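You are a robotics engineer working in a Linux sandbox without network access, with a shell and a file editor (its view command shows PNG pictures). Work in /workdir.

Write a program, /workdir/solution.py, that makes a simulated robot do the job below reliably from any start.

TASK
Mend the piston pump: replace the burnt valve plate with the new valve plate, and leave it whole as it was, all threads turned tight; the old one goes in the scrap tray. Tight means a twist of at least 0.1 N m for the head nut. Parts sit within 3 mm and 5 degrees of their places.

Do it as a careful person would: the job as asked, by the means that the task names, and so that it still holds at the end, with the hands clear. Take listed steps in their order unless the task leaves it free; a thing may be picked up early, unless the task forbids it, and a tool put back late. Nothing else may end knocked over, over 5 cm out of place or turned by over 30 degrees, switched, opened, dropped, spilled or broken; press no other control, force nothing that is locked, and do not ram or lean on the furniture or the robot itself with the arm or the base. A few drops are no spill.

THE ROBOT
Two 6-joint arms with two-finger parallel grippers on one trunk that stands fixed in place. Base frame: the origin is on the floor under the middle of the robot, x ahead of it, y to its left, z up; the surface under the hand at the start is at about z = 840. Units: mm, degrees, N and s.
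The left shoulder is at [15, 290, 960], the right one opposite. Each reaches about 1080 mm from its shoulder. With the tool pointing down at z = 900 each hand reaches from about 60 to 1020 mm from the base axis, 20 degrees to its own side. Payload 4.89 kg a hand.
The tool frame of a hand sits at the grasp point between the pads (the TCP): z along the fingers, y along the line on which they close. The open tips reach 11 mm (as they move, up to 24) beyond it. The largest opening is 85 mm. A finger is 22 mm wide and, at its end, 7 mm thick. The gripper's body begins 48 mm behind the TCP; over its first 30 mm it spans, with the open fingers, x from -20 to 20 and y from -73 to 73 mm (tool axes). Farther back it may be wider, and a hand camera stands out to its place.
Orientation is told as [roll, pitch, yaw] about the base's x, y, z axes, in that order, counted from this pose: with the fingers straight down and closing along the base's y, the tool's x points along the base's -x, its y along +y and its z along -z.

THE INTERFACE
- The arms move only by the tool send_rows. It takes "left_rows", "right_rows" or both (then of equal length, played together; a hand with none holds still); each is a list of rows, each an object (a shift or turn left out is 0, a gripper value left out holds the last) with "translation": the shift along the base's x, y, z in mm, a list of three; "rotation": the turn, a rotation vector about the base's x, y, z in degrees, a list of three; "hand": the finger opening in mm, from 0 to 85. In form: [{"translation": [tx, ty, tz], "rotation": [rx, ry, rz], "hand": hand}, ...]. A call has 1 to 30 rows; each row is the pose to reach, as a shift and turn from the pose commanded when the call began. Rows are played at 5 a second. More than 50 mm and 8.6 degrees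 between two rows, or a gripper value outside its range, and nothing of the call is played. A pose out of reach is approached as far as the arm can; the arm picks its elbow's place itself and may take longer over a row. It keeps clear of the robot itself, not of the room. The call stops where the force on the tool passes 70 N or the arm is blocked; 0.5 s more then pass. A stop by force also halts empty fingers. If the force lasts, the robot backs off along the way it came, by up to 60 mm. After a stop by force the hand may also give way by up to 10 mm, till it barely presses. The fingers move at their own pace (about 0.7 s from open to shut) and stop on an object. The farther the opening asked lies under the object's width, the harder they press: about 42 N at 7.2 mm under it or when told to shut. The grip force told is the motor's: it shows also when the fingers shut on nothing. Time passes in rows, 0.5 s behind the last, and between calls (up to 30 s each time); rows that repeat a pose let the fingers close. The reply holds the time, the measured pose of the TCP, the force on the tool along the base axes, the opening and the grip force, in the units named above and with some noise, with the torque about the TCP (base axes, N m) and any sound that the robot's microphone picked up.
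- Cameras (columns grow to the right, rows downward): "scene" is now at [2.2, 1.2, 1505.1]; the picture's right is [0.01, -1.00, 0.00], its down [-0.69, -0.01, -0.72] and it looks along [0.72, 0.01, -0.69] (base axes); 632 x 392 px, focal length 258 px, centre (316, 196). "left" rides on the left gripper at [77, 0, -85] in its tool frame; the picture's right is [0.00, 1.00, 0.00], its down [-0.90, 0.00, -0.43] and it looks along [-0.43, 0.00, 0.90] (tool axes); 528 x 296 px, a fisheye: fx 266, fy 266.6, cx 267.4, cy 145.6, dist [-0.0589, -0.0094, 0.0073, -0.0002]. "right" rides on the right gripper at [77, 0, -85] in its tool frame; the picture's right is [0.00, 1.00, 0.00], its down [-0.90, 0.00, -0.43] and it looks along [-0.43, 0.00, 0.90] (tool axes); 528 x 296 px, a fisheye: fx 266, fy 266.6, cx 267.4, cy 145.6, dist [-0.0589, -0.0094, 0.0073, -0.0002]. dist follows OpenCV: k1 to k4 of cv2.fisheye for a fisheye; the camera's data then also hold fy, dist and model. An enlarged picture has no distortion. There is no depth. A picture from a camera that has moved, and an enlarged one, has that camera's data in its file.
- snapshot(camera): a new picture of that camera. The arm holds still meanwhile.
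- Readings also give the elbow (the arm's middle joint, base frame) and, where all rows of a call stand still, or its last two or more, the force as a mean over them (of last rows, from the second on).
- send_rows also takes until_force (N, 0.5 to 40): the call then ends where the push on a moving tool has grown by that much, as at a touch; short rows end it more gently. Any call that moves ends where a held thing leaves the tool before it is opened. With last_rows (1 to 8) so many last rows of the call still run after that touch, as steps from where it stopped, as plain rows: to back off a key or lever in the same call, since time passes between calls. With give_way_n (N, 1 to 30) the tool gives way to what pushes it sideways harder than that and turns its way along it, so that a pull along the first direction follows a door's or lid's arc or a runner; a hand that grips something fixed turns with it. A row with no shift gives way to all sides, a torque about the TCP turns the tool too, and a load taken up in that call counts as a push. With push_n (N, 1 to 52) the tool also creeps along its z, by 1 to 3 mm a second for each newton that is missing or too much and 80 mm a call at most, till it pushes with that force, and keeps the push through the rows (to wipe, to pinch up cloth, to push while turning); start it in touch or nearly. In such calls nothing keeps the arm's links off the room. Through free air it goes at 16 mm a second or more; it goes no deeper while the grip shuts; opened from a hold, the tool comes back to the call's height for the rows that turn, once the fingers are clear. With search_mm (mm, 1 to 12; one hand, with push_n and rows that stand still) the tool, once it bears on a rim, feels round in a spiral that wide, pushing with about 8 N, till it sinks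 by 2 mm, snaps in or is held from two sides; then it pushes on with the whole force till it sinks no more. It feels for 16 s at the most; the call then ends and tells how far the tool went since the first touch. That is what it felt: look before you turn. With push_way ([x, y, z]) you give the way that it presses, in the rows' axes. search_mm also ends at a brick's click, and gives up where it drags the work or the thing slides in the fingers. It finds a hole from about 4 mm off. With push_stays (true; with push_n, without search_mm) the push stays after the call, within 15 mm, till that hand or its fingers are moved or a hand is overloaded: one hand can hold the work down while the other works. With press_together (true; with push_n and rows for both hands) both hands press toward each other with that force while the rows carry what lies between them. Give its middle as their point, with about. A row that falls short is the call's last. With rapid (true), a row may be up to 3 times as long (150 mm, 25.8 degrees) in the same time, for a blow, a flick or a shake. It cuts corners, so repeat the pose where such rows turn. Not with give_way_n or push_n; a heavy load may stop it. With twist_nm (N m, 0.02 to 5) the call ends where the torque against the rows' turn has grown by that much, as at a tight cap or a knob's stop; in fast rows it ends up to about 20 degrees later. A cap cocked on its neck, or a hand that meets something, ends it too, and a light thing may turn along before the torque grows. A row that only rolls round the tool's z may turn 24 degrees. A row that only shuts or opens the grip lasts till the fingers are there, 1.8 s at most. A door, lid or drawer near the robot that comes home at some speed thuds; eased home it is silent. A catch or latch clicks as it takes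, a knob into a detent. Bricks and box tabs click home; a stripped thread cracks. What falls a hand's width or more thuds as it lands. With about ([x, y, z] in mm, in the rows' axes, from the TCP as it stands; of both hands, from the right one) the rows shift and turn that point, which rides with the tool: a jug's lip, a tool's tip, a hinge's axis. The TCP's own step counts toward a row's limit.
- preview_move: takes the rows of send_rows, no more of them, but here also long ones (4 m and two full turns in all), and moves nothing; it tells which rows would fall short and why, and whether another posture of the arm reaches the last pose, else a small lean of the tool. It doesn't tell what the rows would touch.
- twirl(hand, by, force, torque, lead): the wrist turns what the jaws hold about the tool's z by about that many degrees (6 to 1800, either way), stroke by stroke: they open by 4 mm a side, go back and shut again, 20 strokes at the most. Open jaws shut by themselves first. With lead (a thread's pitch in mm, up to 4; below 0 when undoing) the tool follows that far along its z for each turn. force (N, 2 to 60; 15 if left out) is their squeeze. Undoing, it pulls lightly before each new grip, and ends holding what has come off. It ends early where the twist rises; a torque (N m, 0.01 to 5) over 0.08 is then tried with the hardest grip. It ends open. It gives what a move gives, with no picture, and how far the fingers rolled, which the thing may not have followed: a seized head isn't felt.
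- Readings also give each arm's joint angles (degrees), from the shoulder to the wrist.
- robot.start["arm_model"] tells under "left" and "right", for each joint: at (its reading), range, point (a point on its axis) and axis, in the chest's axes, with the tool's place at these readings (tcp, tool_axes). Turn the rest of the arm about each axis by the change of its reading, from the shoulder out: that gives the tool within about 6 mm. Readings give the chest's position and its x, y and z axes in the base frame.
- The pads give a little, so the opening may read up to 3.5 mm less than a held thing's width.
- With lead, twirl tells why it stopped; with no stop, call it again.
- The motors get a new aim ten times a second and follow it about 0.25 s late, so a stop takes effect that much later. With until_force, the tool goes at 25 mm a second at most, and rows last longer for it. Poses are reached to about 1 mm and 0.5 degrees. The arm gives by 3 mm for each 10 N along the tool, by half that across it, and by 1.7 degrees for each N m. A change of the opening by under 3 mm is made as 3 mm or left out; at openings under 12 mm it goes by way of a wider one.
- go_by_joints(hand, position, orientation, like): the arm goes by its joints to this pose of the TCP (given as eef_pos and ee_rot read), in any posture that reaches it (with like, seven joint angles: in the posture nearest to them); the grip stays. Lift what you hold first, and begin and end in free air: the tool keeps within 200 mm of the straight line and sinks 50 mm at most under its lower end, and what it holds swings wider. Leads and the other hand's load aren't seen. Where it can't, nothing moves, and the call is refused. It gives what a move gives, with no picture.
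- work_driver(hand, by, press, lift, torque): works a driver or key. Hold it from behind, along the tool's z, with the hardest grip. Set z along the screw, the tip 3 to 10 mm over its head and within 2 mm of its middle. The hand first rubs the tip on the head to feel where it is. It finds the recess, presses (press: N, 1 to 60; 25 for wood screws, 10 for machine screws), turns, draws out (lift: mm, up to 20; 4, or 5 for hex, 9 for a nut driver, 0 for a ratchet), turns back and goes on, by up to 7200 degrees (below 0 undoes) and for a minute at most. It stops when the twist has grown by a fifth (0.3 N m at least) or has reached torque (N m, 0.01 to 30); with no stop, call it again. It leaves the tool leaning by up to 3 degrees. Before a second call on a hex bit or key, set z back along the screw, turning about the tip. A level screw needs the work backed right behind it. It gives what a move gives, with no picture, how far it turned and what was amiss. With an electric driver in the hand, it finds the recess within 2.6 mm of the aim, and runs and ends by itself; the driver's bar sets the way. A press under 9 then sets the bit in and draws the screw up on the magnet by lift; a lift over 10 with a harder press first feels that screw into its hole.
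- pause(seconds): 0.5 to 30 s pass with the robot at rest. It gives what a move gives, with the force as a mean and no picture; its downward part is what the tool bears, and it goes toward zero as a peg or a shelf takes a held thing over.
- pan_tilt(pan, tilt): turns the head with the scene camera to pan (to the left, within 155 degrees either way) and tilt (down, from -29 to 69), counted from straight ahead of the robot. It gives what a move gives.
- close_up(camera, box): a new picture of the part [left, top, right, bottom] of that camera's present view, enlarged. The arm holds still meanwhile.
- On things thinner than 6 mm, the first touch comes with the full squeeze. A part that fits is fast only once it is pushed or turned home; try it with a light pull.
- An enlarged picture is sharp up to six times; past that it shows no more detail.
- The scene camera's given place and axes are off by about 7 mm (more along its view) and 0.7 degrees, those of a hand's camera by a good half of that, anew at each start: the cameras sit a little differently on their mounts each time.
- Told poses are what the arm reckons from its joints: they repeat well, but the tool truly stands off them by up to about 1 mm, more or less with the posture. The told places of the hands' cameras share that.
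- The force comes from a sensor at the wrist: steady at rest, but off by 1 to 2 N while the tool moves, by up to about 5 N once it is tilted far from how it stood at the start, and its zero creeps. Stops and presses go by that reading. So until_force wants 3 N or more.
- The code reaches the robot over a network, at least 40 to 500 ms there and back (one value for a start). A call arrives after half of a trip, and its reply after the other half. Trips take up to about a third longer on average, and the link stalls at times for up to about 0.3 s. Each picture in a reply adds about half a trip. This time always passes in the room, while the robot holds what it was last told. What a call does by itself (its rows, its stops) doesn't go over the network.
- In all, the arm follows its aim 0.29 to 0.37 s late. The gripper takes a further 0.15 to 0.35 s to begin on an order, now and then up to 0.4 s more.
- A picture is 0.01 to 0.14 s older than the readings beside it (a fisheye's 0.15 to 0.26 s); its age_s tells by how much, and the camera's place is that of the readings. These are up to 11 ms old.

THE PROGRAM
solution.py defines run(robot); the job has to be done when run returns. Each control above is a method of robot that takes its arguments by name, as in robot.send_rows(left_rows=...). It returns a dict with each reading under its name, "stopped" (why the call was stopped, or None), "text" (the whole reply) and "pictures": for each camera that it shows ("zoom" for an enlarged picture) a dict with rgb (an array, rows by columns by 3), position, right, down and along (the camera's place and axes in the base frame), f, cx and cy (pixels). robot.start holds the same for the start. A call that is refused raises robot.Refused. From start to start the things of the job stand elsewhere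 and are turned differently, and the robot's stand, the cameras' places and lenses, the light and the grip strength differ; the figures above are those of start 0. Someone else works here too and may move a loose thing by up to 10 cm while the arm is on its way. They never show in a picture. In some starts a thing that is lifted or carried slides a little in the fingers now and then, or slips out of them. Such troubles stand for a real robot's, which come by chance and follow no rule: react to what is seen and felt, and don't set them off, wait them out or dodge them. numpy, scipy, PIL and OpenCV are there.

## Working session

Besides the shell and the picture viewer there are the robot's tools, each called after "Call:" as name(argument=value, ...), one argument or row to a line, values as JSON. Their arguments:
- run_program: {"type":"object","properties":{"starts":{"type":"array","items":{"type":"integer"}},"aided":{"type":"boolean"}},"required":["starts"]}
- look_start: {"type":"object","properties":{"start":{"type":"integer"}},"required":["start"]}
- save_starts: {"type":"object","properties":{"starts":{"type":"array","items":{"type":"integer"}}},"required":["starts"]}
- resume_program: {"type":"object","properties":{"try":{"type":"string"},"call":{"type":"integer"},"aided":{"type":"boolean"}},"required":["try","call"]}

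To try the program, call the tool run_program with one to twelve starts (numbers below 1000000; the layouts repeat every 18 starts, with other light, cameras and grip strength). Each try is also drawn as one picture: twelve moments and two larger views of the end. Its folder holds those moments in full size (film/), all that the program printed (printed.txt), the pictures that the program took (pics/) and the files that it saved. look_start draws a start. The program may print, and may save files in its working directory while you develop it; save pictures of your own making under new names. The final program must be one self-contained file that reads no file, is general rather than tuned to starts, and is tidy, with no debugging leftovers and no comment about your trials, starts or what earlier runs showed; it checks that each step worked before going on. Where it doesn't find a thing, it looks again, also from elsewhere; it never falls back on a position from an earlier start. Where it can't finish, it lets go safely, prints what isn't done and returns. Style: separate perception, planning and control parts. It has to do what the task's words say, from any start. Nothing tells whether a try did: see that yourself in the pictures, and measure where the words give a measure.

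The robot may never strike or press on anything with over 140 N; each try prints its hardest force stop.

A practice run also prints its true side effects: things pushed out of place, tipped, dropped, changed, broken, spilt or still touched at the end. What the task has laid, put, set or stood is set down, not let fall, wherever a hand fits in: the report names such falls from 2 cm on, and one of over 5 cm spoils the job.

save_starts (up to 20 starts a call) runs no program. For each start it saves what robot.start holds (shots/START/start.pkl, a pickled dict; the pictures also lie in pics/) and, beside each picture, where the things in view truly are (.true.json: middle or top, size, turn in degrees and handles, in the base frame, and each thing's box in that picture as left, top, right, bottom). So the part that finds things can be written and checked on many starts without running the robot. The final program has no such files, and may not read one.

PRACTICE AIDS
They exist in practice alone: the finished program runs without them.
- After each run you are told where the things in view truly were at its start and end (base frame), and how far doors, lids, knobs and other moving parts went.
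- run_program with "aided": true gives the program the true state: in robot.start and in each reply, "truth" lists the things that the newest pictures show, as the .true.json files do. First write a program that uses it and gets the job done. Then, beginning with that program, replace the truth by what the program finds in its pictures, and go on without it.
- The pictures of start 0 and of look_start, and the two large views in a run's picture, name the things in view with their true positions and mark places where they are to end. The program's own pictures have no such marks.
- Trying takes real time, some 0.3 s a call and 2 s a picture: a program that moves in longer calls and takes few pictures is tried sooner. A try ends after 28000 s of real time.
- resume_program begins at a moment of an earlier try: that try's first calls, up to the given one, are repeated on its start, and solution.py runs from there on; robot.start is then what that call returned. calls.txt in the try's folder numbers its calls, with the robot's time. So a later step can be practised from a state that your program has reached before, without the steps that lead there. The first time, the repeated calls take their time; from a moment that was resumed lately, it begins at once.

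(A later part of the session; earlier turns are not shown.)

View /workdir/pics/a.png

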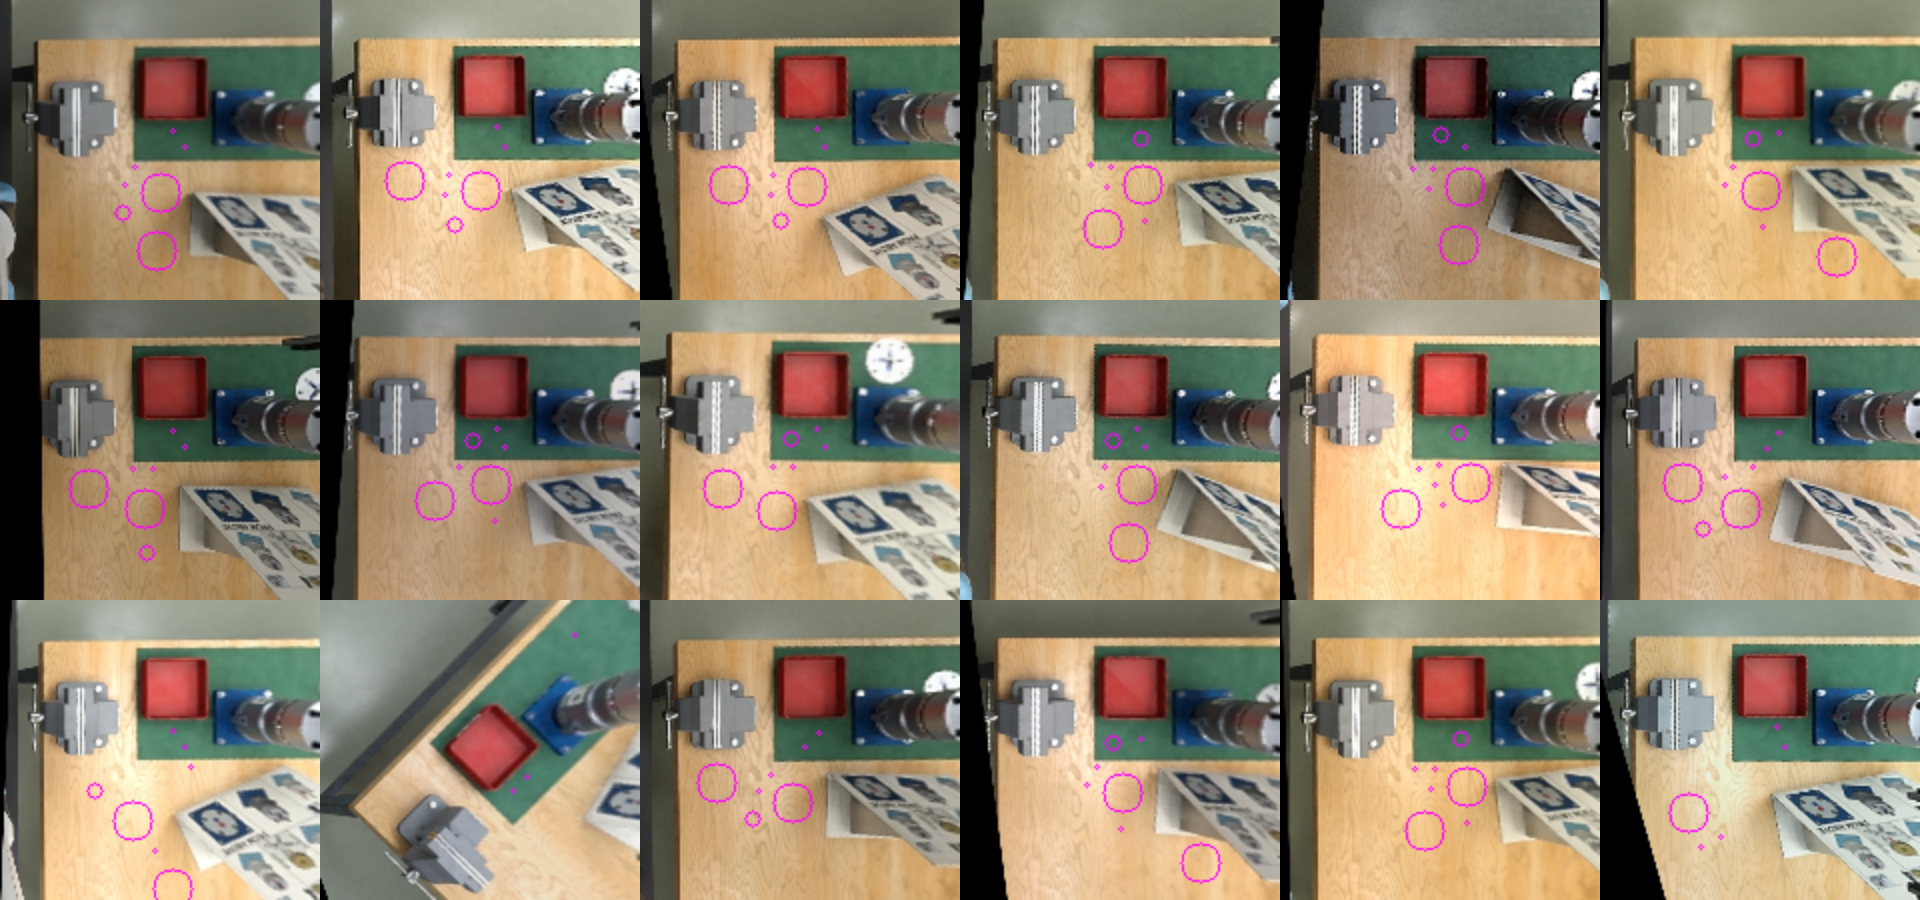

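```bash
cd /workdir && ls . src dev && wc -l src/* && cat src/a_model.py src/b_perception.py
```

```text
.:
__pycache__
dev
pics
runs
shots
solution.py
src
start0

dev:
build.sh
cam.py
corr0.npy
ed.py
lay.py
lib0.py
lib1.py
lib2.py
log.py
mont.py
t1.py
t2.py
t3.py
t4.py
t5.py
t6.py
test1.py
test2.py

src:
a_model.py
b_perception.py
c_planning.py
d_control.py
e_job.py
  126 src/a_model.py
  286 src/b_perception.py
  184 src/c_planning.py
  130 src/d_control.py
  496 src/e_job.py
 1222 total
"""Replace the burnt valve plate of the piston pump.

One arm undoes the four head nuts, lays head and oil baffle aside, puts the burnt plate in
the scrap tray, fits the new plate and builds the pump up again.

The file has five parts: the model, perception, planning, control and the job itself.
Units are mm, degrees, N and N m. A pose is [x, y, z, yaw, lean about x, lean about y].
"""
from dataclasses import dataclass

import cv2
import numpy as np
from scipy.optimize import least_squares, minimize
from scipy.spatial.transform import Rotation

# ======================================================================================
# Model: the shapes of robot and parts
# ======================================================================================

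BENCH = 840.0           # rough height of the bench, refined by touch
MAT = 2.0               # thickness of the mat
TIP = 24.8              # reach of the nearly shut fingertips beyond the TCP
OPEN = 85.0
YAW_RANGE = 168.0       # usable roll of the hand to either side of the arm's azimuth

# Heights on the pump, above the bench.
PLATE_SEAT, HEAD_SEAT, BAFFLE_SEAT, NUT_SEAT = 128.0, 132.0, 147.0, 166.0
PIN_TOP, STUD_TOP, PUMP_TOP = 159.0, 175.0, 192.0
PUMP_RADIUS = 62.0
BASE_SIDE = TRAY_SIDE = 150.0
TRAY_FLOOR, TRAY_RIM = 6.0, 30.0

STUD_CIRCLE = 44.0
STUD_ANGLES = (40.0, 230.0, 140.0, 310.0)       # crosswise; uneven, so parts fit one way only
PITCH = 1.25
CAP_OFFSET = 10.5                               # red cap at -y, blue cap at +y of the head


class Trouble(Exception):
    """A step did not work."""


class Slipped(Trouble):
    """The held part has left the fingers."""


def heading(angle):
    angle = np.radians(angle)
    return np.stack([np.cos(angle), np.sin(angle)], -1)


def bearing(vector):
    return np.degrees(np.arctan2(vector[1], vector[0]))


def turned(xy, angle):
    xy = np.asarray(xy, float)
    return xy[..., :1] * heading(angle) + xy[..., 1:2] * heading(angle + 90)


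def wrap(angle, period=360.0):
    return (angle + period / 2) % period - period / 2


def distance(a, b):
    return np.linalg.norm(np.asarray(a, float)[..., :2] - np.asarray(b, float)[..., :2], axis=-1)


def pose(xy, z, yaw, lean=(0.0, 0.0)):
    return np.array([xy[0], xy[1], z, yaw, *lean], float)


def shifted(start, xy=(0.0, 0.0), z=0.0, yaw=0.0):
    return start + pose(xy, z, yaw)


def at_height(start, z):
    return shifted(start, z=z - start[2])


def tool_axes(where):
    """The tool's x, y and z in the base frame, as columns."""
    lean = Rotation.from_rotvec([where[4], where[5], 0], degrees=True)
    roll = Rotation.from_euler("z", where[3], degrees=True)
    return (lean * roll).as_matrix() * [-1, 1, -1]


@dataclass(frozen=True)
class Kind:
    """A sort of part. Heights count from its foot."""
    height: float
    radius: float
    seat: float             # height of its foot on the pump, above the bench
    hold: float             # height of the TCP while it is held
    width: float            # finger opening while it is held
    opening: float          # finger opening on the way to it
    grip_yaw: float         # yaw of the hand against the part's own angle ...
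    grip_step: float        # ... and the step in which that grip repeats
    room: float             # radius to keep free round it on the bench
    circles: tuple = ()     # round edges seen from above as (x, y, z, radius), the rim first


HOLES = tuple((*STUD_CIRCLE * heading(a), 4.0, 4.6) for a in STUD_ANGLES)
PORTS = tuple((*36.0 * heading(a), 4.0, 3.2) for a in (0, 90, 180, 270))
PLATE = Kind(height=31, radius=53, seat=PLATE_SEAT, hold=33, width=16.7, opening=30,
             grip_yaw=0, grip_step=180, room=65, circles=((0, 0, 4.0, 53.0), *HOLES, *PORTS))
HEAD = Kind(height=56, radius=53, seat=HEAD_SEAT, hold=61, width=25.8, opening=42,
            grip_yaw=90, grip_step=180, room=80,
            circles=((0, 0, 34.0, 53.0), (0, -CAP_OFFSET, 56.0, 8.5), (0, CAP_OFFSET, 56.0, 8.5)))
BAFFLE = Kind(height=11, radius=22, seat=BAFFLE_SEAT, hold=24, width=42.2, opening=54,
              grip_yaw=0, grip_step=180, room=42, circles=((0, 0, 6.0, 21.6),))
NUT = Kind(height=18, radius=8.5, seat=NUT_SEAT, hold=33, width=12.9, opening=26,
           grip_yaw=0, grip_step=60, room=24)


@dataclass(eq=False)
class Part:
    """One part and where it was last seen or put."""
    name: str
    kind: Kind
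    xy: np.ndarray
    foot: float
    angle: float
    on_pump: bool = False


# ======================================================================================
# Perception: from pictures to places
# ======================================================================================

NO_FIX = np.zeros(7)


class View:
    """A picture with its camera. `fix` corrects the mount: shift, turn and focal length."""

    def __init__(self, picture, fix=NO_FIX):
        self.picture = picture
        left, _, right = np.linalg.svd(np.array([picture[k] for k in ("right", "down", "along")]).T)
        axes = left @ right
        self.origin = np.asarray(picture["position"], float) + axes @ fix[:3]
        self.axes = axes @ Rotation.from_rotvec(fix[3:6], degrees=True).as_matrix()
        self.focal = (1 + fix[6]) * np.array([picture["f"], picture.get("fy", picture["f"])])
        self.centre = np.array([picture["cx"], picture["cy"]])

    def project(self, points):
        local = (np.asarray(points, float) - self.origin) @ self.axes
        flat = local[..., :2] / np.maximum(local[..., 2:], 1.0)
        if "dist" in self.picture:
            spread = np.linalg.norm(flat, axis=-1, keepdims=True) + 1e-12
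            angle = np.arctan(spread)
            flat = flat / spread * angle * np.polyval([*self.picture["dist"][::-1], 1], angle ** 2)
        return flat * self.focal + self.centre

    def on_plane(self, pixels, z):
        """Where the rays of an undistorted picture meet the level z."""
        rays = np.c_[(pixels - self.centre) / self.focal, np.ones(len(pixels))] @ self.axes.T
        return self.origin[:2] + rays[:, :2] * ((z - self.origin[2]) / rays[:, 2:])

    def colours(self, xy, z):
        """The colours seen at a 2-D array of points on the level z."""
        pixels = self.project(np.dstack([xy, np.full(xy.shape[:2], z)])).astype(np.float32)
        rgb = np.asarray(self.picture["rgb"], np.float32)
        return cv2.remap(rgb, pixels[..., 0], pixels[..., 1], cv2.INTER_LINEAR)


class Chart:
    """A square of the level z as if seen from straight above; columns are x, rows are y."""

    def __init__(self, view, centre, half, z, cell):
        steps = np.arange(-half, half + cell / 2, cell)
        self.cell = cell
        self.xy = np.dstack(np.meshgrid(centre[0] + steps, centre[1] + steps))
        self.rgb = view.colours(self.xy, z)

    def sample(self, layer, xy):
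        cells = ((xy - self.xy[0, 0]) / self.cell).reshape(len(xy), -1, 2).astype(np.float32)
        found = cv2.remap(layer.astype(np.float32), cells[..., 0], cells[..., 1], cv2.INTER_LINEAR)
        return found.reshape(xy.shape[:-1])

    def tinted(self, tint):
        """Mask of the cells that have one of the bench's colours, in light or shade."""
        red, green, blue = cv2.split(cv2.GaussianBlur(self.rgb, (0, 0), 0.8) + 3)
        if tint == "green":
            return (green > 1.3 * red) & (green > 1.07 * blue)
        if tint == "red":
            return (red > 1.7 * green) & (red > 1.7 * blue)
        if tint == "blue":
            return (blue > 1.6 * red) & (blue > 1.15 * green)
        return (red > 1.22 * blue) & (green > 1.1 * blue) & (red > 0.98 * green) & (red < 1.6 * green)

    def blobs(self, mask):
        """The connected pieces of a mask, the largest first."""
        count, labels, stats, _ = cv2.connectedComponentsWithStats(mask.astype(np.uint8))
        order = sorted(range(1, count), key=lambda i: -stats[i, cv2.CC_STAT_AREA])
        return [labels == i for i in order[:40]]

    def room(self, mask):
        """For each cell, the distance to the nearest cell outside the mask."""
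        return self.cell * cv2.distanceTransform(mask.astype(np.uint8), cv2.DIST_L2, 5)

    def roundness(self, radius):
        """For each cell, how much of a circle round it is lined by edges (up to 1)."""
        smooth = cv2.GaussianBlur(np.log(self.rgb + 25), (0, 0), 1.2)
        along_x = cv2.Sobel(smooth, cv2.CV_32F, 1, 0) / 8
        along_y = cv2.Sobel(smooth, cv2.CV_32F, 0, 1) / 8
        strength = (along_x ** 2 + along_y ** 2).sum(2) + 0.04 ** 2
        doubled = (along_x ** 2 - along_y ** 2).sum(2), 2 * (along_x * along_y).sum(2)
        size = int(radius / self.cell) + 3
        rows, columns = np.mgrid[-size:size + 1, -size:size + 1]
        ring = np.exp(-(np.hypot(rows, columns) - radius / self.cell) ** 2)
        ring, twice = ring / ring.sum(), 2 * np.arctan2(rows, columns)
        return sum(cv2.filter2D(layer / strength, -1, ring * wave(twice), borderType=cv2.BORDER_CONSTANT)
                   for layer, wave in zip(doubled, (np.cos, np.sin)))


def in_square(xy, centre, angle, side):
    return np.abs(turned(xy - centre, -angle)).max(-1) < side / 2


def find_pump(view):
    """Rough place of the pump in a scene picture: the square blue base on the green mat."""
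    chart = Chart(view, (700, 0), 900, BENCH + 8, 5.0)
    blue, green = (chart.tinted(tint).astype(np.float32) for tint in ("blue", "green"))
    steps = chart.cell * np.arange(-32, 33)
    window = np.dstack(np.meshgrid(steps, steps))

    def share(layer, area):
        return cv2.filter2D(layer, -1, area / area.sum(), borderType=cv2.BORDER_CONSTANT)

    score = np.zeros(blue.shape)
    for angle in range(0, 90, 9):
        base = in_square(window, 0, angle, BASE_SIDE)
        margin = in_square(window, 0, angle, BASE_SIDE + 50) & ~base
        score = np.maximum(score, np.minimum(share(blue - green, base), share(green - blue, margin)))
    if score.max() < 0.08:
        return None
    best = chart.xy.reshape(-1, 2)[score.argmax()]
    return chart.xy[(score > 0.85 * score.max()) & (distance(chart.xy, best) < 60)].mean(0)


def find_tray(view, near, within):
    """Middle and angle of the red tray, and whether all of it is in view."""
    chart = Chart(view, near, within + TRAY_SIDE, BENCH + TRAY_RIM - 8, 3.0)
    for piece in chart.blobs(chart.tinted("red"))[:1]:
        if piece.sum() * chart.cell ** 2 > 0.1 * TRAY_SIDE ** 2:
            middle, size, angle = cv2.minAreaRect(chart.xy[piece].astype(np.float32))
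            return np.array(middle), angle, bool(np.abs(np.array(size) - TRAY_SIDE).max() < 16)
    return None


def bare_bench(view, near):
    """A chart of the bench with the masks of bare mat and of bare mat or wood."""
    chart = Chart(view, near, 640, BENCH, 5.0)
    mat = chart.tinted("green")
    bare = cv2.morphologyEx((mat | chart.tinted("wood")).astype(np.uint8), cv2.MORPH_CLOSE, np.ones((4, 4)))
    return chart, mat, bare > 0


def find_discs(view, kind, near, foot, within, count=1):
    """The likeliest middles of a round part near a place."""
    _, _, z, radius = kind.circles[0]
    chart = Chart(view, near, within + radius + 8, foot + z, 1.0 if within < 60 else 1.5)
    score = chart.roundness(radius) * (distance(chart.xy, near) <= within)
    found = []
    while len(found) < count and score.max() > 0.22:
        found.append(chart.xy.reshape(-1, 2)[score.argmax()])
        score = score * (distance(chart.xy, found[-1]) > radius)
    return found


def head_angle(view, xy, foot):
    """The head's angle, from its red and blue caps."""
    chart = Chart(view, xy, 30, foot + HEAD.height, 0.5)
    red, _, blue = cv2.split(chart.rgb + 10)
    redness = cv2.blur((red - blue) / (red + blue), (15, 15))
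    angles = np.arange(360.0)
    arms = CAP_OFFSET * heading(angles + 90)
    score = np.minimum(chart.sample(redness, xy - arms), -chart.sample(redness, xy + arms))
    if score.max() < 0.06:
        return None
    return bearing(heading(angles[score > 0.7 * score.max()]).sum(0))


def plate_angle(view, xy, foot):
    """A valve plate's angle, from the uneven ring of its holes."""
    _, _, z, radius = HOLES[0]
    chart = Chart(view, xy, 56, foot + z, 0.5)
    holes = cv2.dilate(chart.roundness(radius), np.ones((3, 3)))
    angles = np.arange(0.0, 360.0, 0.5)
    score = np.mean([chart.sample(holes, xy + STUD_CIRCLE * heading(angles + a)) for a in STUD_ANGLES], 0)
    best = angles[score.argmax()]
    rival = score[np.abs(wrap(angles - best)) > 20].max()
    return best if score.max() > max(0.3, rival + 0.06) else None


def edge_pixels(view, kind, foot, place, span):
    """For each circle of a part at place (x, y, angle): the pixels of the edges near it."""
    found = []
    for x, y, z, radius in kind.circles:
        reach = min(span, radius / 2)
        offsets = np.arange(-reach - 0.4, reach + 0.45, 0.1)
        spokes = heading(np.linspace(0, 360, 90 if radius > 20 else 24, endpoint=False))
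        xy = place[:2] + turned((x, y), place[2]) + spokes[:, None] * (radius + offsets)[:, None]
        colours = cv2.GaussianBlur(view.colours(xy, foot + z), (9, 1), 2.0)
        change = np.linalg.norm(colours[:, 8:] - colours[:, :-8], axis=2)
        edges = xy[np.arange(len(xy)), change.argmax(1) + 4][change.max(1) > 10]
        found.append(view.project(np.c_[edges, np.full(len(edges), foot + z)]))
    return found


def edge_errors(view, kind, foot, place, pixels):
    """How far each edge lies from its circle, circle by circle."""
    return [distance(view.on_plane(edges, foot + z), place[:2] + turned((x, y), place[2])) - radius
            for (x, y, z, radius), edges in zip(kind.circles, pixels)]


def measure_disc(view, kind, near, foot, within, angle=0.0, slack=0.6):
    """Place (x, y, angle) of a head, plate or baffle in an enlarged picture, or None."""
    for xy in find_discs(view, kind, near, foot, within):
        if kind is not BAFFLE:
            angle = (head_angle if kind is HEAD else plate_angle)(view, xy, foot)
            if angle is None:
                return None
        place = np.r_[xy, angle]
        for span in (2.5 + slack, 0.9 + slack):
            pixels = edge_pixels(view, kind, foot, place, span)
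            if len(pixels[0]) < 30:
                return None
            place = least_squares(lambda p: np.concatenate(edge_errors(view, kind, foot, p, pixels)),
                                  place, loss="cauchy", f_scale=slack / 2).x
        if (np.abs(edge_errors(view, kind, foot, place, pixels)[0]) < slack).sum() >= 36:
            return place
    return None


def calibrate(pictures, places, foot, known=None):
    """A hand camera's mount and the head's place, from views all round the head.

    With the head's place known, one view will do. Returns fix, place and the edges' median error.
    """
    place = np.r_[np.mean(places, 0)[:2], bearing(heading(np.array(places)[:, 2]).sum(0))]
    fix = NO_FIX

    def errors(values):
        rows = [edge_errors(View(picture, values[:7]), HEAD, foot, values[7:], edges)
                for picture, edges in zip(pictures, pixels)]
        doubts = values[:7] / [10, 10, 10, 1, 1, 1, 0.002]
        return np.concatenate([*(circle for row in rows for circle in row), doubts])

    for span in (4.0, 2.0, 1.0):
        pixels = [edge_pixels(View(picture, fix), HEAD, foot, own, span) for picture, own in zip(pictures, places)]
        if known is None:
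            solved = least_squares(errors, np.r_[fix, place], loss="soft_l1", f_scale=span / 10)
            fix, place = solved.x[:7], solved.x[7:]
        else:
            solved = least_squares(lambda values: errors(np.r_[values, known]), fix, loss="soft_l1", f_scale=span / 10)
            fix, place = solved.x, known
        places = [place] * len(pictures)
    return fix, place, np.median(np.abs(solved.fun))


def blackness(chart):
    """For each cell, from 1 where it is black to -1 where it is as bright as the bench."""
    level = chart.rgb.max(2)
    return np.clip((0.45 - level / np.median(level[level > 0])) / 0.12, -1, 1)


def find_nuts(view, near, foot, within):
    """Rough places of the nut-sized black spots near a place, the nearest first."""
    chart = Chart(view, near, within + 30, foot + NUT.height / 2, 1.0)
    level = chart.rgb.max(2)
    ground = cv2.morphologyEx(cv2.blur(level, (3, 3)), cv2.MORPH_CLOSE, np.ones((35, 35)))
    black = cv2.morphologyEx((level < 0.45 * ground).astype(np.uint8), cv2.MORPH_OPEN, np.ones((5, 5)))
    spots = [chart.xy[piece] for piece in chart.blobs(black) if 130 < piece.sum() < 620]
    places = [spot.mean(0) for spot in spots if distance(spot, spot.mean(0)).max() < 20]
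    return sorted((xy for xy in places if distance(xy, near) <= within), key=lambda xy: distance(xy, near))


def nut_solids(angle):
    """Corners of the flange and of the hexagon of an upright nut, from the middle of its foot."""
    flange = NUT.radius * heading(np.arange(0, 360, 15))
    hexagon = 7.5 * heading(angle + np.arange(0, 360, 60))
    return [np.vstack([np.c_[ring, np.full(len(ring), z)] for z in levels])
            for ring, levels in ((flange, (0, 2.5)), (hexagon, (2.5, NUT.height)))]


def measure_nut(view, near, foot):
    """Place (x, y, angle) of an upright nut from its outline, or None."""
    chart = Chart(view, near, 26, foot, 0.2)
    black = blackness(chart)

    def outline(place):
        drawn = np.zeros(black.shape, np.uint8)
        for corners in nut_solids(place[2]):
            rays = corners + [*place[:2], foot] - view.origin
            xy = view.origin[:2] + rays[:, :2] * (foot - view.origin[2]) / rays[:, 2:]
            cells = np.round(16 * (xy - chart.xy[0, 0]) / chart.cell).astype(np.int32)
            cv2.fillConvexPoly(drawn, cv2.convexHull(cells), 255, cv2.LINE_AA, 4)
        return drawn / 255

    def refine(start):
        simplex = start + np.vstack([np.zeros(3), np.diag([1.5, 1.5, 12])])
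        return minimize(lambda place: -(outline(place) * black).sum(), start, method="Nelder-Mead",
                        options={"initial_simplex": simplex, "xatol": 0.05, "fatol": 5})

    place = min((refine(np.r_[near, angle]) for angle in (0, 20, 40)), key=lambda result: result.fun).x
    inside = outline(place) > 0.5
    dark = (black > 0) & (chart.room(~inside) < 4)
    return place if (inside & dark).sum() > 0.8 * (inside | dark).sum() else None
```

```bash
cd /workdir && cat src/c_planning.py src/d_control.py
```

```text
# ======================================================================================
# Planning: reach, clearance, grasps and places to lay things
# ======================================================================================

UPPER_ARM, FOREARM, WRIST_SIDE, WRIST_BACK, WRIST_UP = 425.0, 392.0, 134.0, 100.0, 242.0

# The open hand with its camera as balls (x, y, z, radius) in the tool frame.
HAND_BALLS = np.array([(0, side * 42, -22, 22) for side in (-1, 1)]
                      + [(0, side * 48, -60, 26) for side in (-1, 1)]
                      + [(0, 0, -z, 44) for z in range(90, 250, 30)]
                      + [(77, 0, -88, 31), (48, 0, -100, 30)], float)


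def hand_balls(where):
    return np.c_[where[:3] + HAND_BALLS[:, :3] @ tool_axes(where).T, HAND_BALLS[:, 3]]


class Reach:
    """The geometry of one arm, elbow up."""

    def __init__(self, side, start):
        self.inward = 1.0 if side == "right" else -1.0
        self.shoulder = np.add(start["chest position"], start["arm_model"][side]["point"][0])

    def azimuth(self, xy):
        away = np.asarray(xy)[:2] - self.shoulder[:2]
        return bearing(away) - self.inward * np.degrees(np.arcsin(min(1, WRIST_SIDE / np.hypot(*away))))

    def yaw_like(self, xy, yaw, step=360.0):
        """Of the yaws a whole number of steps apart, the one nearest to the arm's azimuth."""
        return self.azimuth(xy) + wrap(yaw - self.azimuth(xy), step)

    def wrist(self, where):
        """The three wrist joints, from the hand inward."""
        along = tool_axes(where)[:, 2]
        outer = where[:3] - WRIST_UP * along
        left = np.r_[heading(self.azimuth(outer) + 90), 0]
        forward = np.cross(along, left)
        middle = outer - WRIST_BACK * forward / np.linalg.norm(forward)
        return outer, middle, middle - self.inward * WRIST_SIDE * left

    def reaches(self, where):
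        stretch = np.linalg.norm(self.wrist(where)[2] - self.shoulder)
        return 250 < stretch < UPPER_ARM + FOREARM - 6 and abs(where[3] - self.azimuth(where)) <= YAW_RANGE

    def balls(self, where):
        """Hand, wrist and forearm as balls."""
        outer, middle, inner = self.wrist(where)
        span = np.linalg.norm(inner - self.shoulder)
        out = (inner - self.shoulder) / span
        up = np.array([0, 0, 1]) - out[2] * out
        along = (span ** 2 + UPPER_ARM ** 2 - FOREARM ** 2) / (2 * span)
        rise = np.sqrt(max(0, UPPER_ARM ** 2 - along ** 2))
        elbow = self.shoulder + along * out + rise * up / np.linalg.norm(up)
        links = np.vstack([np.linspace(outer, middle, 4), np.linspace(middle, inner, 5),
                           np.linspace(inner, elbow, 12)])
        return np.vstack([hand_balls(where), np.c_[links, np.full(len(links), 45)]])


@dataclass
class Site:
    """The pump's axis and angle, and the height of the bench."""
    xy: np.ndarray
    angle: float
    bench: float

    def studs(self):
        return [self.xy + STUD_CIRCLE * heading(self.angle + a) for a in STUD_ANGLES]

    def travel_height(self, hold=TIP):
        """Height of the TCP at which fingers or load pass over the pump."""
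        return self.bench + PUMP_TOP + 12 + hold

    def pump_clearance(self, balls):
        aside = np.maximum(distance(balls, self.xy) - PUMP_RADIUS, 0)
        above = np.maximum(balls[:, 2] - self.bench - PUMP_TOP, 0)
        return (np.hypot(aside, above) - balls[:, 3]).min()

    def leaflet_clearance(self, balls):
        """Clearance from the wedge right of the pump in which its leaning leaflet may stand."""
        along, across = turned(balls[:, :2] - self.xy, -self.angle).T
        height = balls[:, 2] - self.bench
        gaps = [np.abs(along - 20) - 190, height - 213, 0.82 * (across + 114) + 0.57 * height]
        return (np.max(gaps, 0) - balls[:, 3]).min()


@dataclass
class Approach:
    """The way to a part on the bench: from travel height to a view of it, then to the grip."""
    top: np.ndarray
    hover: np.ndarray
    grip: np.ndarray
    merit: float = 0.0


def grip_pose(part, yaw, tilt):
    """The hand on a part, leaning by tilt about the line on which the fingers close."""
    lean = tilt * heading(yaw - 90)
    tip = pose(part.xy, part.foot + part.kind.hold - TIP + 9 * abs(np.sin(np.radians(tilt))), yaw, lean)
    tip[:3] -= TIP * tool_axes(tip)[:, 2]
    return tip


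def way_clearance(reach, site, part, way):
    """Smallest clearances from pump and leaflet while a part is lifted out along a way."""
    poses = [way.grip, *np.linspace(way.hover, way.top, 5)]
    balls = np.vstack([reach.balls(where) for where in poses])
    load = np.array([part.xy + where[:2] - way.grip[:2] for where in np.linspace(way.hover, way.top, 5)])
    swing = distance(load, site.xy).min() - PUMP_RADIUS - part.kind.radius
    moves_in = distance(way.top, way.grip) > 0
    return min(site.pump_clearance(balls), swing if moves_in else np.inf), site.leaflet_clearance(balls)


def plan_approach(reach, site, part, leaning=False):
    """The clearest and most upright way to a part on the bench, or None if there is none.

    A leaning hand reaches farther, and may take a plate by any two flats of its post.
    """
    kind, ways = part.kind, []
    azimuth = reach.azimuth(part.xy)
    for turn in np.arange(0, 360, 60 if leaning else kind.grip_step):
        yaw = reach.yaw_like(part.xy, part.angle + kind.grip_yaw + turn)
        on_pump = wrap(site.angle + kind.grip_yaw + turn - reach.azimuth(site.xy))
        if not leaning and abs(on_pump) > YAW_RANGE:
            continue
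        for tilt in np.arange(-40, 41, 2.5) if leaning and abs(yaw - azimuth) < 155 else [0.0]:
            grip = grip_pose(part, yaw, tilt)
            hover = shifted(grip, z=kind.height + TIP - kind.hold + 38)
            top = at_height(grip, site.travel_height(grip[2] - part.foot))
            tops = (shifted(top, -back * heading(azimuth)) for back in range(0, 130, 15))
            top = next(filter(reach.reaches, tops), None) if reach.reaches(hover) else None
            if top is not None:
                way = Approach(top, hover, grip)
                pump, leaflet = way_clearance(reach, site, part, way)
                way.merit = min(pump, 30) + 0.5 * min(leaflet, 10) - 0.3 * abs(tilt) - 0.02 * abs(yaw - azimuth)
                ways += [way] if pump > 3 else []
    return max(ways, key=lambda way: way.merit, default=None)


class Layout:
    """Where on the bench there is room to lay parts, going by a scene picture."""

    def __init__(self, view, pump_seen, site, tray):
        self.chart, mat, bare = bare_bench(view, pump_seen)
        self.chart.xy += site.xy - pump_seen
        low = in_square(self.chart.xy, site.xy, site.angle, BASE_SIDE + 40)
        low |= in_square(self.chart.xy, *tray, TRAY_SIDE + 50)
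        self.site = site
        self.room = self.chart.room(bare)
        mat = cv2.morphologyEx(mat.astype(np.uint8), cv2.MORPH_OPEN, np.ones((3, 3))) > 0
        self.on_mat, self.off_mat = self.chart.room(mat | low), self.chart.room(~mat)
        self.headroom = self.chart.room(bare | low)

    def level(self, xy):
        """Height of the surface at a place."""
        on_mat, off_mat = (self.chart.sample(layer, np.array([xy]))[0] for layer in (self.on_mat, self.off_mat))
        return self.site.bench + MAT * (on_mat > 0 and off_mat < 60)

    def spot(self, kind, reach, hand, picker, taken):
        """A free place for a part, or None.

        It is put there by the arm `reach`, whose pose is `hand` with the part at the origin, and
        must be taken up again by the arm `picker`. `taken` lists (place, radius) to keep out of.
        """
        xy = self.chart.xy
        away = distance(xy, self.site.xy)
        free = (self.room > kind.room + 6) & (away > 150) & (self.headroom > 90)
        free &= np.maximum(self.on_mat, self.off_mat) > kind.radius + 14
        for place, radius in taken:
            free &= distance(xy, place) > kind.room + radius
        for ball in hand_balls(hand):
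            if ball[2] - ball[3] < self.site.bench + 220:
                free &= self.chart.sample(self.headroom, xy + ball[:2]) > ball[3] + 15
        cost = away + 150 * ((self.on_mat > 0) != (kind is BAFFLE))     # brass shows best on the mat
        height = self.site.travel_height(kind.hold)
        for place in xy[free][np.argsort(cost[free])]:
            there, azimuth = shifted(hand, place), picker.azimuth(place)
            if (reach.reaches(at_height(there, height + 10))
                    and picker.reaches(pose(place + 25 * heading(azimuth), height, azimuth))
                    and self.site.pump_clearance(reach.balls(there)) > 25):
                return place.copy()
        return None


# ======================================================================================
# Control: moving one arm and using its camera
# ======================================================================================

def line(start, end, step=40.0, turn=8.0):
    """Rows (pose, opening) from one pose to another."""
    change = end - start
    count = np.ceil(max(1, np.linalg.norm(change[:3]) / step, np.linalg.norm(change[3:]) / turn))
    return [(where, None) for where in np.linspace(start, end, int(count) + 1)[1:]]


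def roll(start, end, turn=23.5):
    """Rows of a quick turn about the upright tool."""
    return line(start, end, turn=turn)


class Arm:
    """One arm. `aim` is the pose last commanded, `at` the one last measured."""

    def __init__(self, robot, side):
        self.robot, self.side = robot, side
        self.reach = Reach(side, robot.start)
        self._read(robot.start)
        self.aim = self.at.copy()
        self.fix = NO_FIX
        self._first_picture, self._first_pose = robot.start["pictures"][side], self.at

    def _read(self, reply):
        def reading(name):
            return np.asarray(reply[f"{self.side}_{name}"], float)

        self.push, self.twist, self.width = reading("ft_force")[2], reading("torque")[2], reading("width")
        turn = Rotation.from_euler("xyz", reading("ee_rot"), degrees=True)
        up = turn.apply([0, 0, 1])
        lean = np.degrees(np.arccos(min(1, up[2]))) * heading(bearing(up) + 90)
        yaw = bearing((Rotation.from_rotvec([*lean, 0], degrees=True).inv() * turn).apply([1, 0, 0]))
        joints = reading("joint angles")
        wound = self.reach.inward * (joints[0] - joints[6])
        self.at = np.r_[reading("eef_pos"), wound + wrap(yaw - wound), lean]

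    def _send(self, rows, guards):
        axes, sent = tool_axes(self.aim), []
        for where, opening in rows:
            turn = Rotation.from_matrix(tool_axes(where) @ axes.T).as_rotvec(degrees=True)
            sent.append({"translation": (where[:3] - self.aim[:3]).tolist(), "rotation": turn.tolist()})
            if opening is not None:
                sent[-1]["hand"] = float(opening)
        reply = self.robot.send_rows(**{f"{self.side}_rows": sent}, **guards)
        self._read(reply)
        stop = reply["stopped"]
        if not stop:
            self.aim = rows[-1][0].copy()
        elif "until_force" in guards and "row's line" in stop:
            corners = [self.aim] + [where for where, _ in rows]
            way = np.vstack([np.linspace(a, b, 50) for a, b in zip(corners, corners[1:])])
            self.aim = way[np.linalg.norm(way - self.at, axis=1).argmin()]
        else:
            self.aim = self.at.copy()
            if not ("twist_nm" in guards and "torque grew" in stop):
                raise (Slipped if "left the tool" in stop else Trouble)(stop)
        return bool(stop)

    def play(self, rows, **guards):
        """Play any number of rows. True if one of the guards ended them early."""
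        return any(self._send(rows[i:i + 30], guards) for i in range(0, len(rows), 30))

    def glide(self, rows):
        """Play rows that end in free air, and see that the hand got there."""
        self.play(rows)
        error = self.at - self.aim
        if np.linalg.norm(error) > 5:
            self.aim = self.at.copy()
            raise Trouble("the hand fell short of its pose")
        self.aim = self.aim + 0.3 * error

    def move(self, *poses, opening=None, step=40.0):
        """Go through poses in free air without cutting corners; the fingers move on the last leg."""
        rows, last = [], self.aim
        for where in poses:
            if where is not poses[-1] and np.linalg.norm(where - last) < 1:
                continue
            upright_turn = abs(where[3] - last[3]) > 8 and np.abs(np.delete(where - last, 3)).max() < 1e-6
            leg = roll(last, where) if upright_turn and np.hypot(*last[4:]) < 0.3 else line(last, where, step)
            if where is poses[-1]:
                leg[0] = (leg[0][0], opening)
            rows += [(last, None)] * (2 if rows else 0) + leg
            last = where
        self.glide(rows)

    def travel(self, target, height, opening=None):
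        """Go up to the height, turn, cross over and come down to the target."""
        up = at_height(self.aim, max(height, min(self.aim[2], target[2])))
        spun = up.copy()
        if np.hypot(*up[4:]) < 0.3:
            spun[3] = np.clip(target[3], *(self.reach.azimuth(up) + np.array([-YAW_RANGE, YAW_RANGE])))
        over = at_height(target, max(height, target[2]))
        legs = [up, spun] if self.aim[2] < height + 20 else [at_height(spun, self.aim[2])]
        self.move(*legs, *([over] if over[2] > target[2] + 1 else []), target, opening=opening)

    def feel(self, *poses, force, step=5.0, opening=None):
        """Go slowly through poses. True if something resisted with that force on the way."""
        rows = [row for a, b in zip((self.aim, *poses), poses) for row in line(a, b, step)]
        return self.play([(rows[0][0], opening), *rows[1:]], until_force=force)

    def fingers(self, opening):
        self.play([(self.aim, opening)])

    def holds(self, kind):
        return -1.5 < self.width - kind.width < 3

    def snapshot(self):
        return View(self.robot.snapshot(camera=self.side)["pictures"][self.side], self.fix)

    def close_up(self, xy, z, radius):
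        """An enlarged view of a circle on the level z, or None if it lies outside the picture."""
        first, turn = self._first_picture, tool_axes(self.at) @ tool_axes(self._first_pose).T
        now = dict(first, **{key: turn @ first[key] for key in ("right", "down", "along")},
                   position=self.at[:3] + turn @ (first["position"] - self._first_pose[:3]))
        ring = xy + radius * heading(np.arange(0, 360, 30))
        pixels = View(now, self.fix).project(np.c_[ring, np.full(len(ring), z)])
        size = np.array(np.shape(first["rgb"])[1::-1])
        middle = (pixels.min(0) + pixels.max(0)) / 2
        if (middle < 0).any() or (middle > size).any():
            return None
        side = int(np.clip(np.ptp(pixels, axis=0).max(), 80, size.min()))
        corner = np.clip(middle - side / 2, 0, size - side).astype(int)
        reply = self.robot.close_up(camera=self.side, box=[*corner.tolist(), *(corner + side).tolist()])
        return View(reply["pictures"]["zoom"], self.fix)
```

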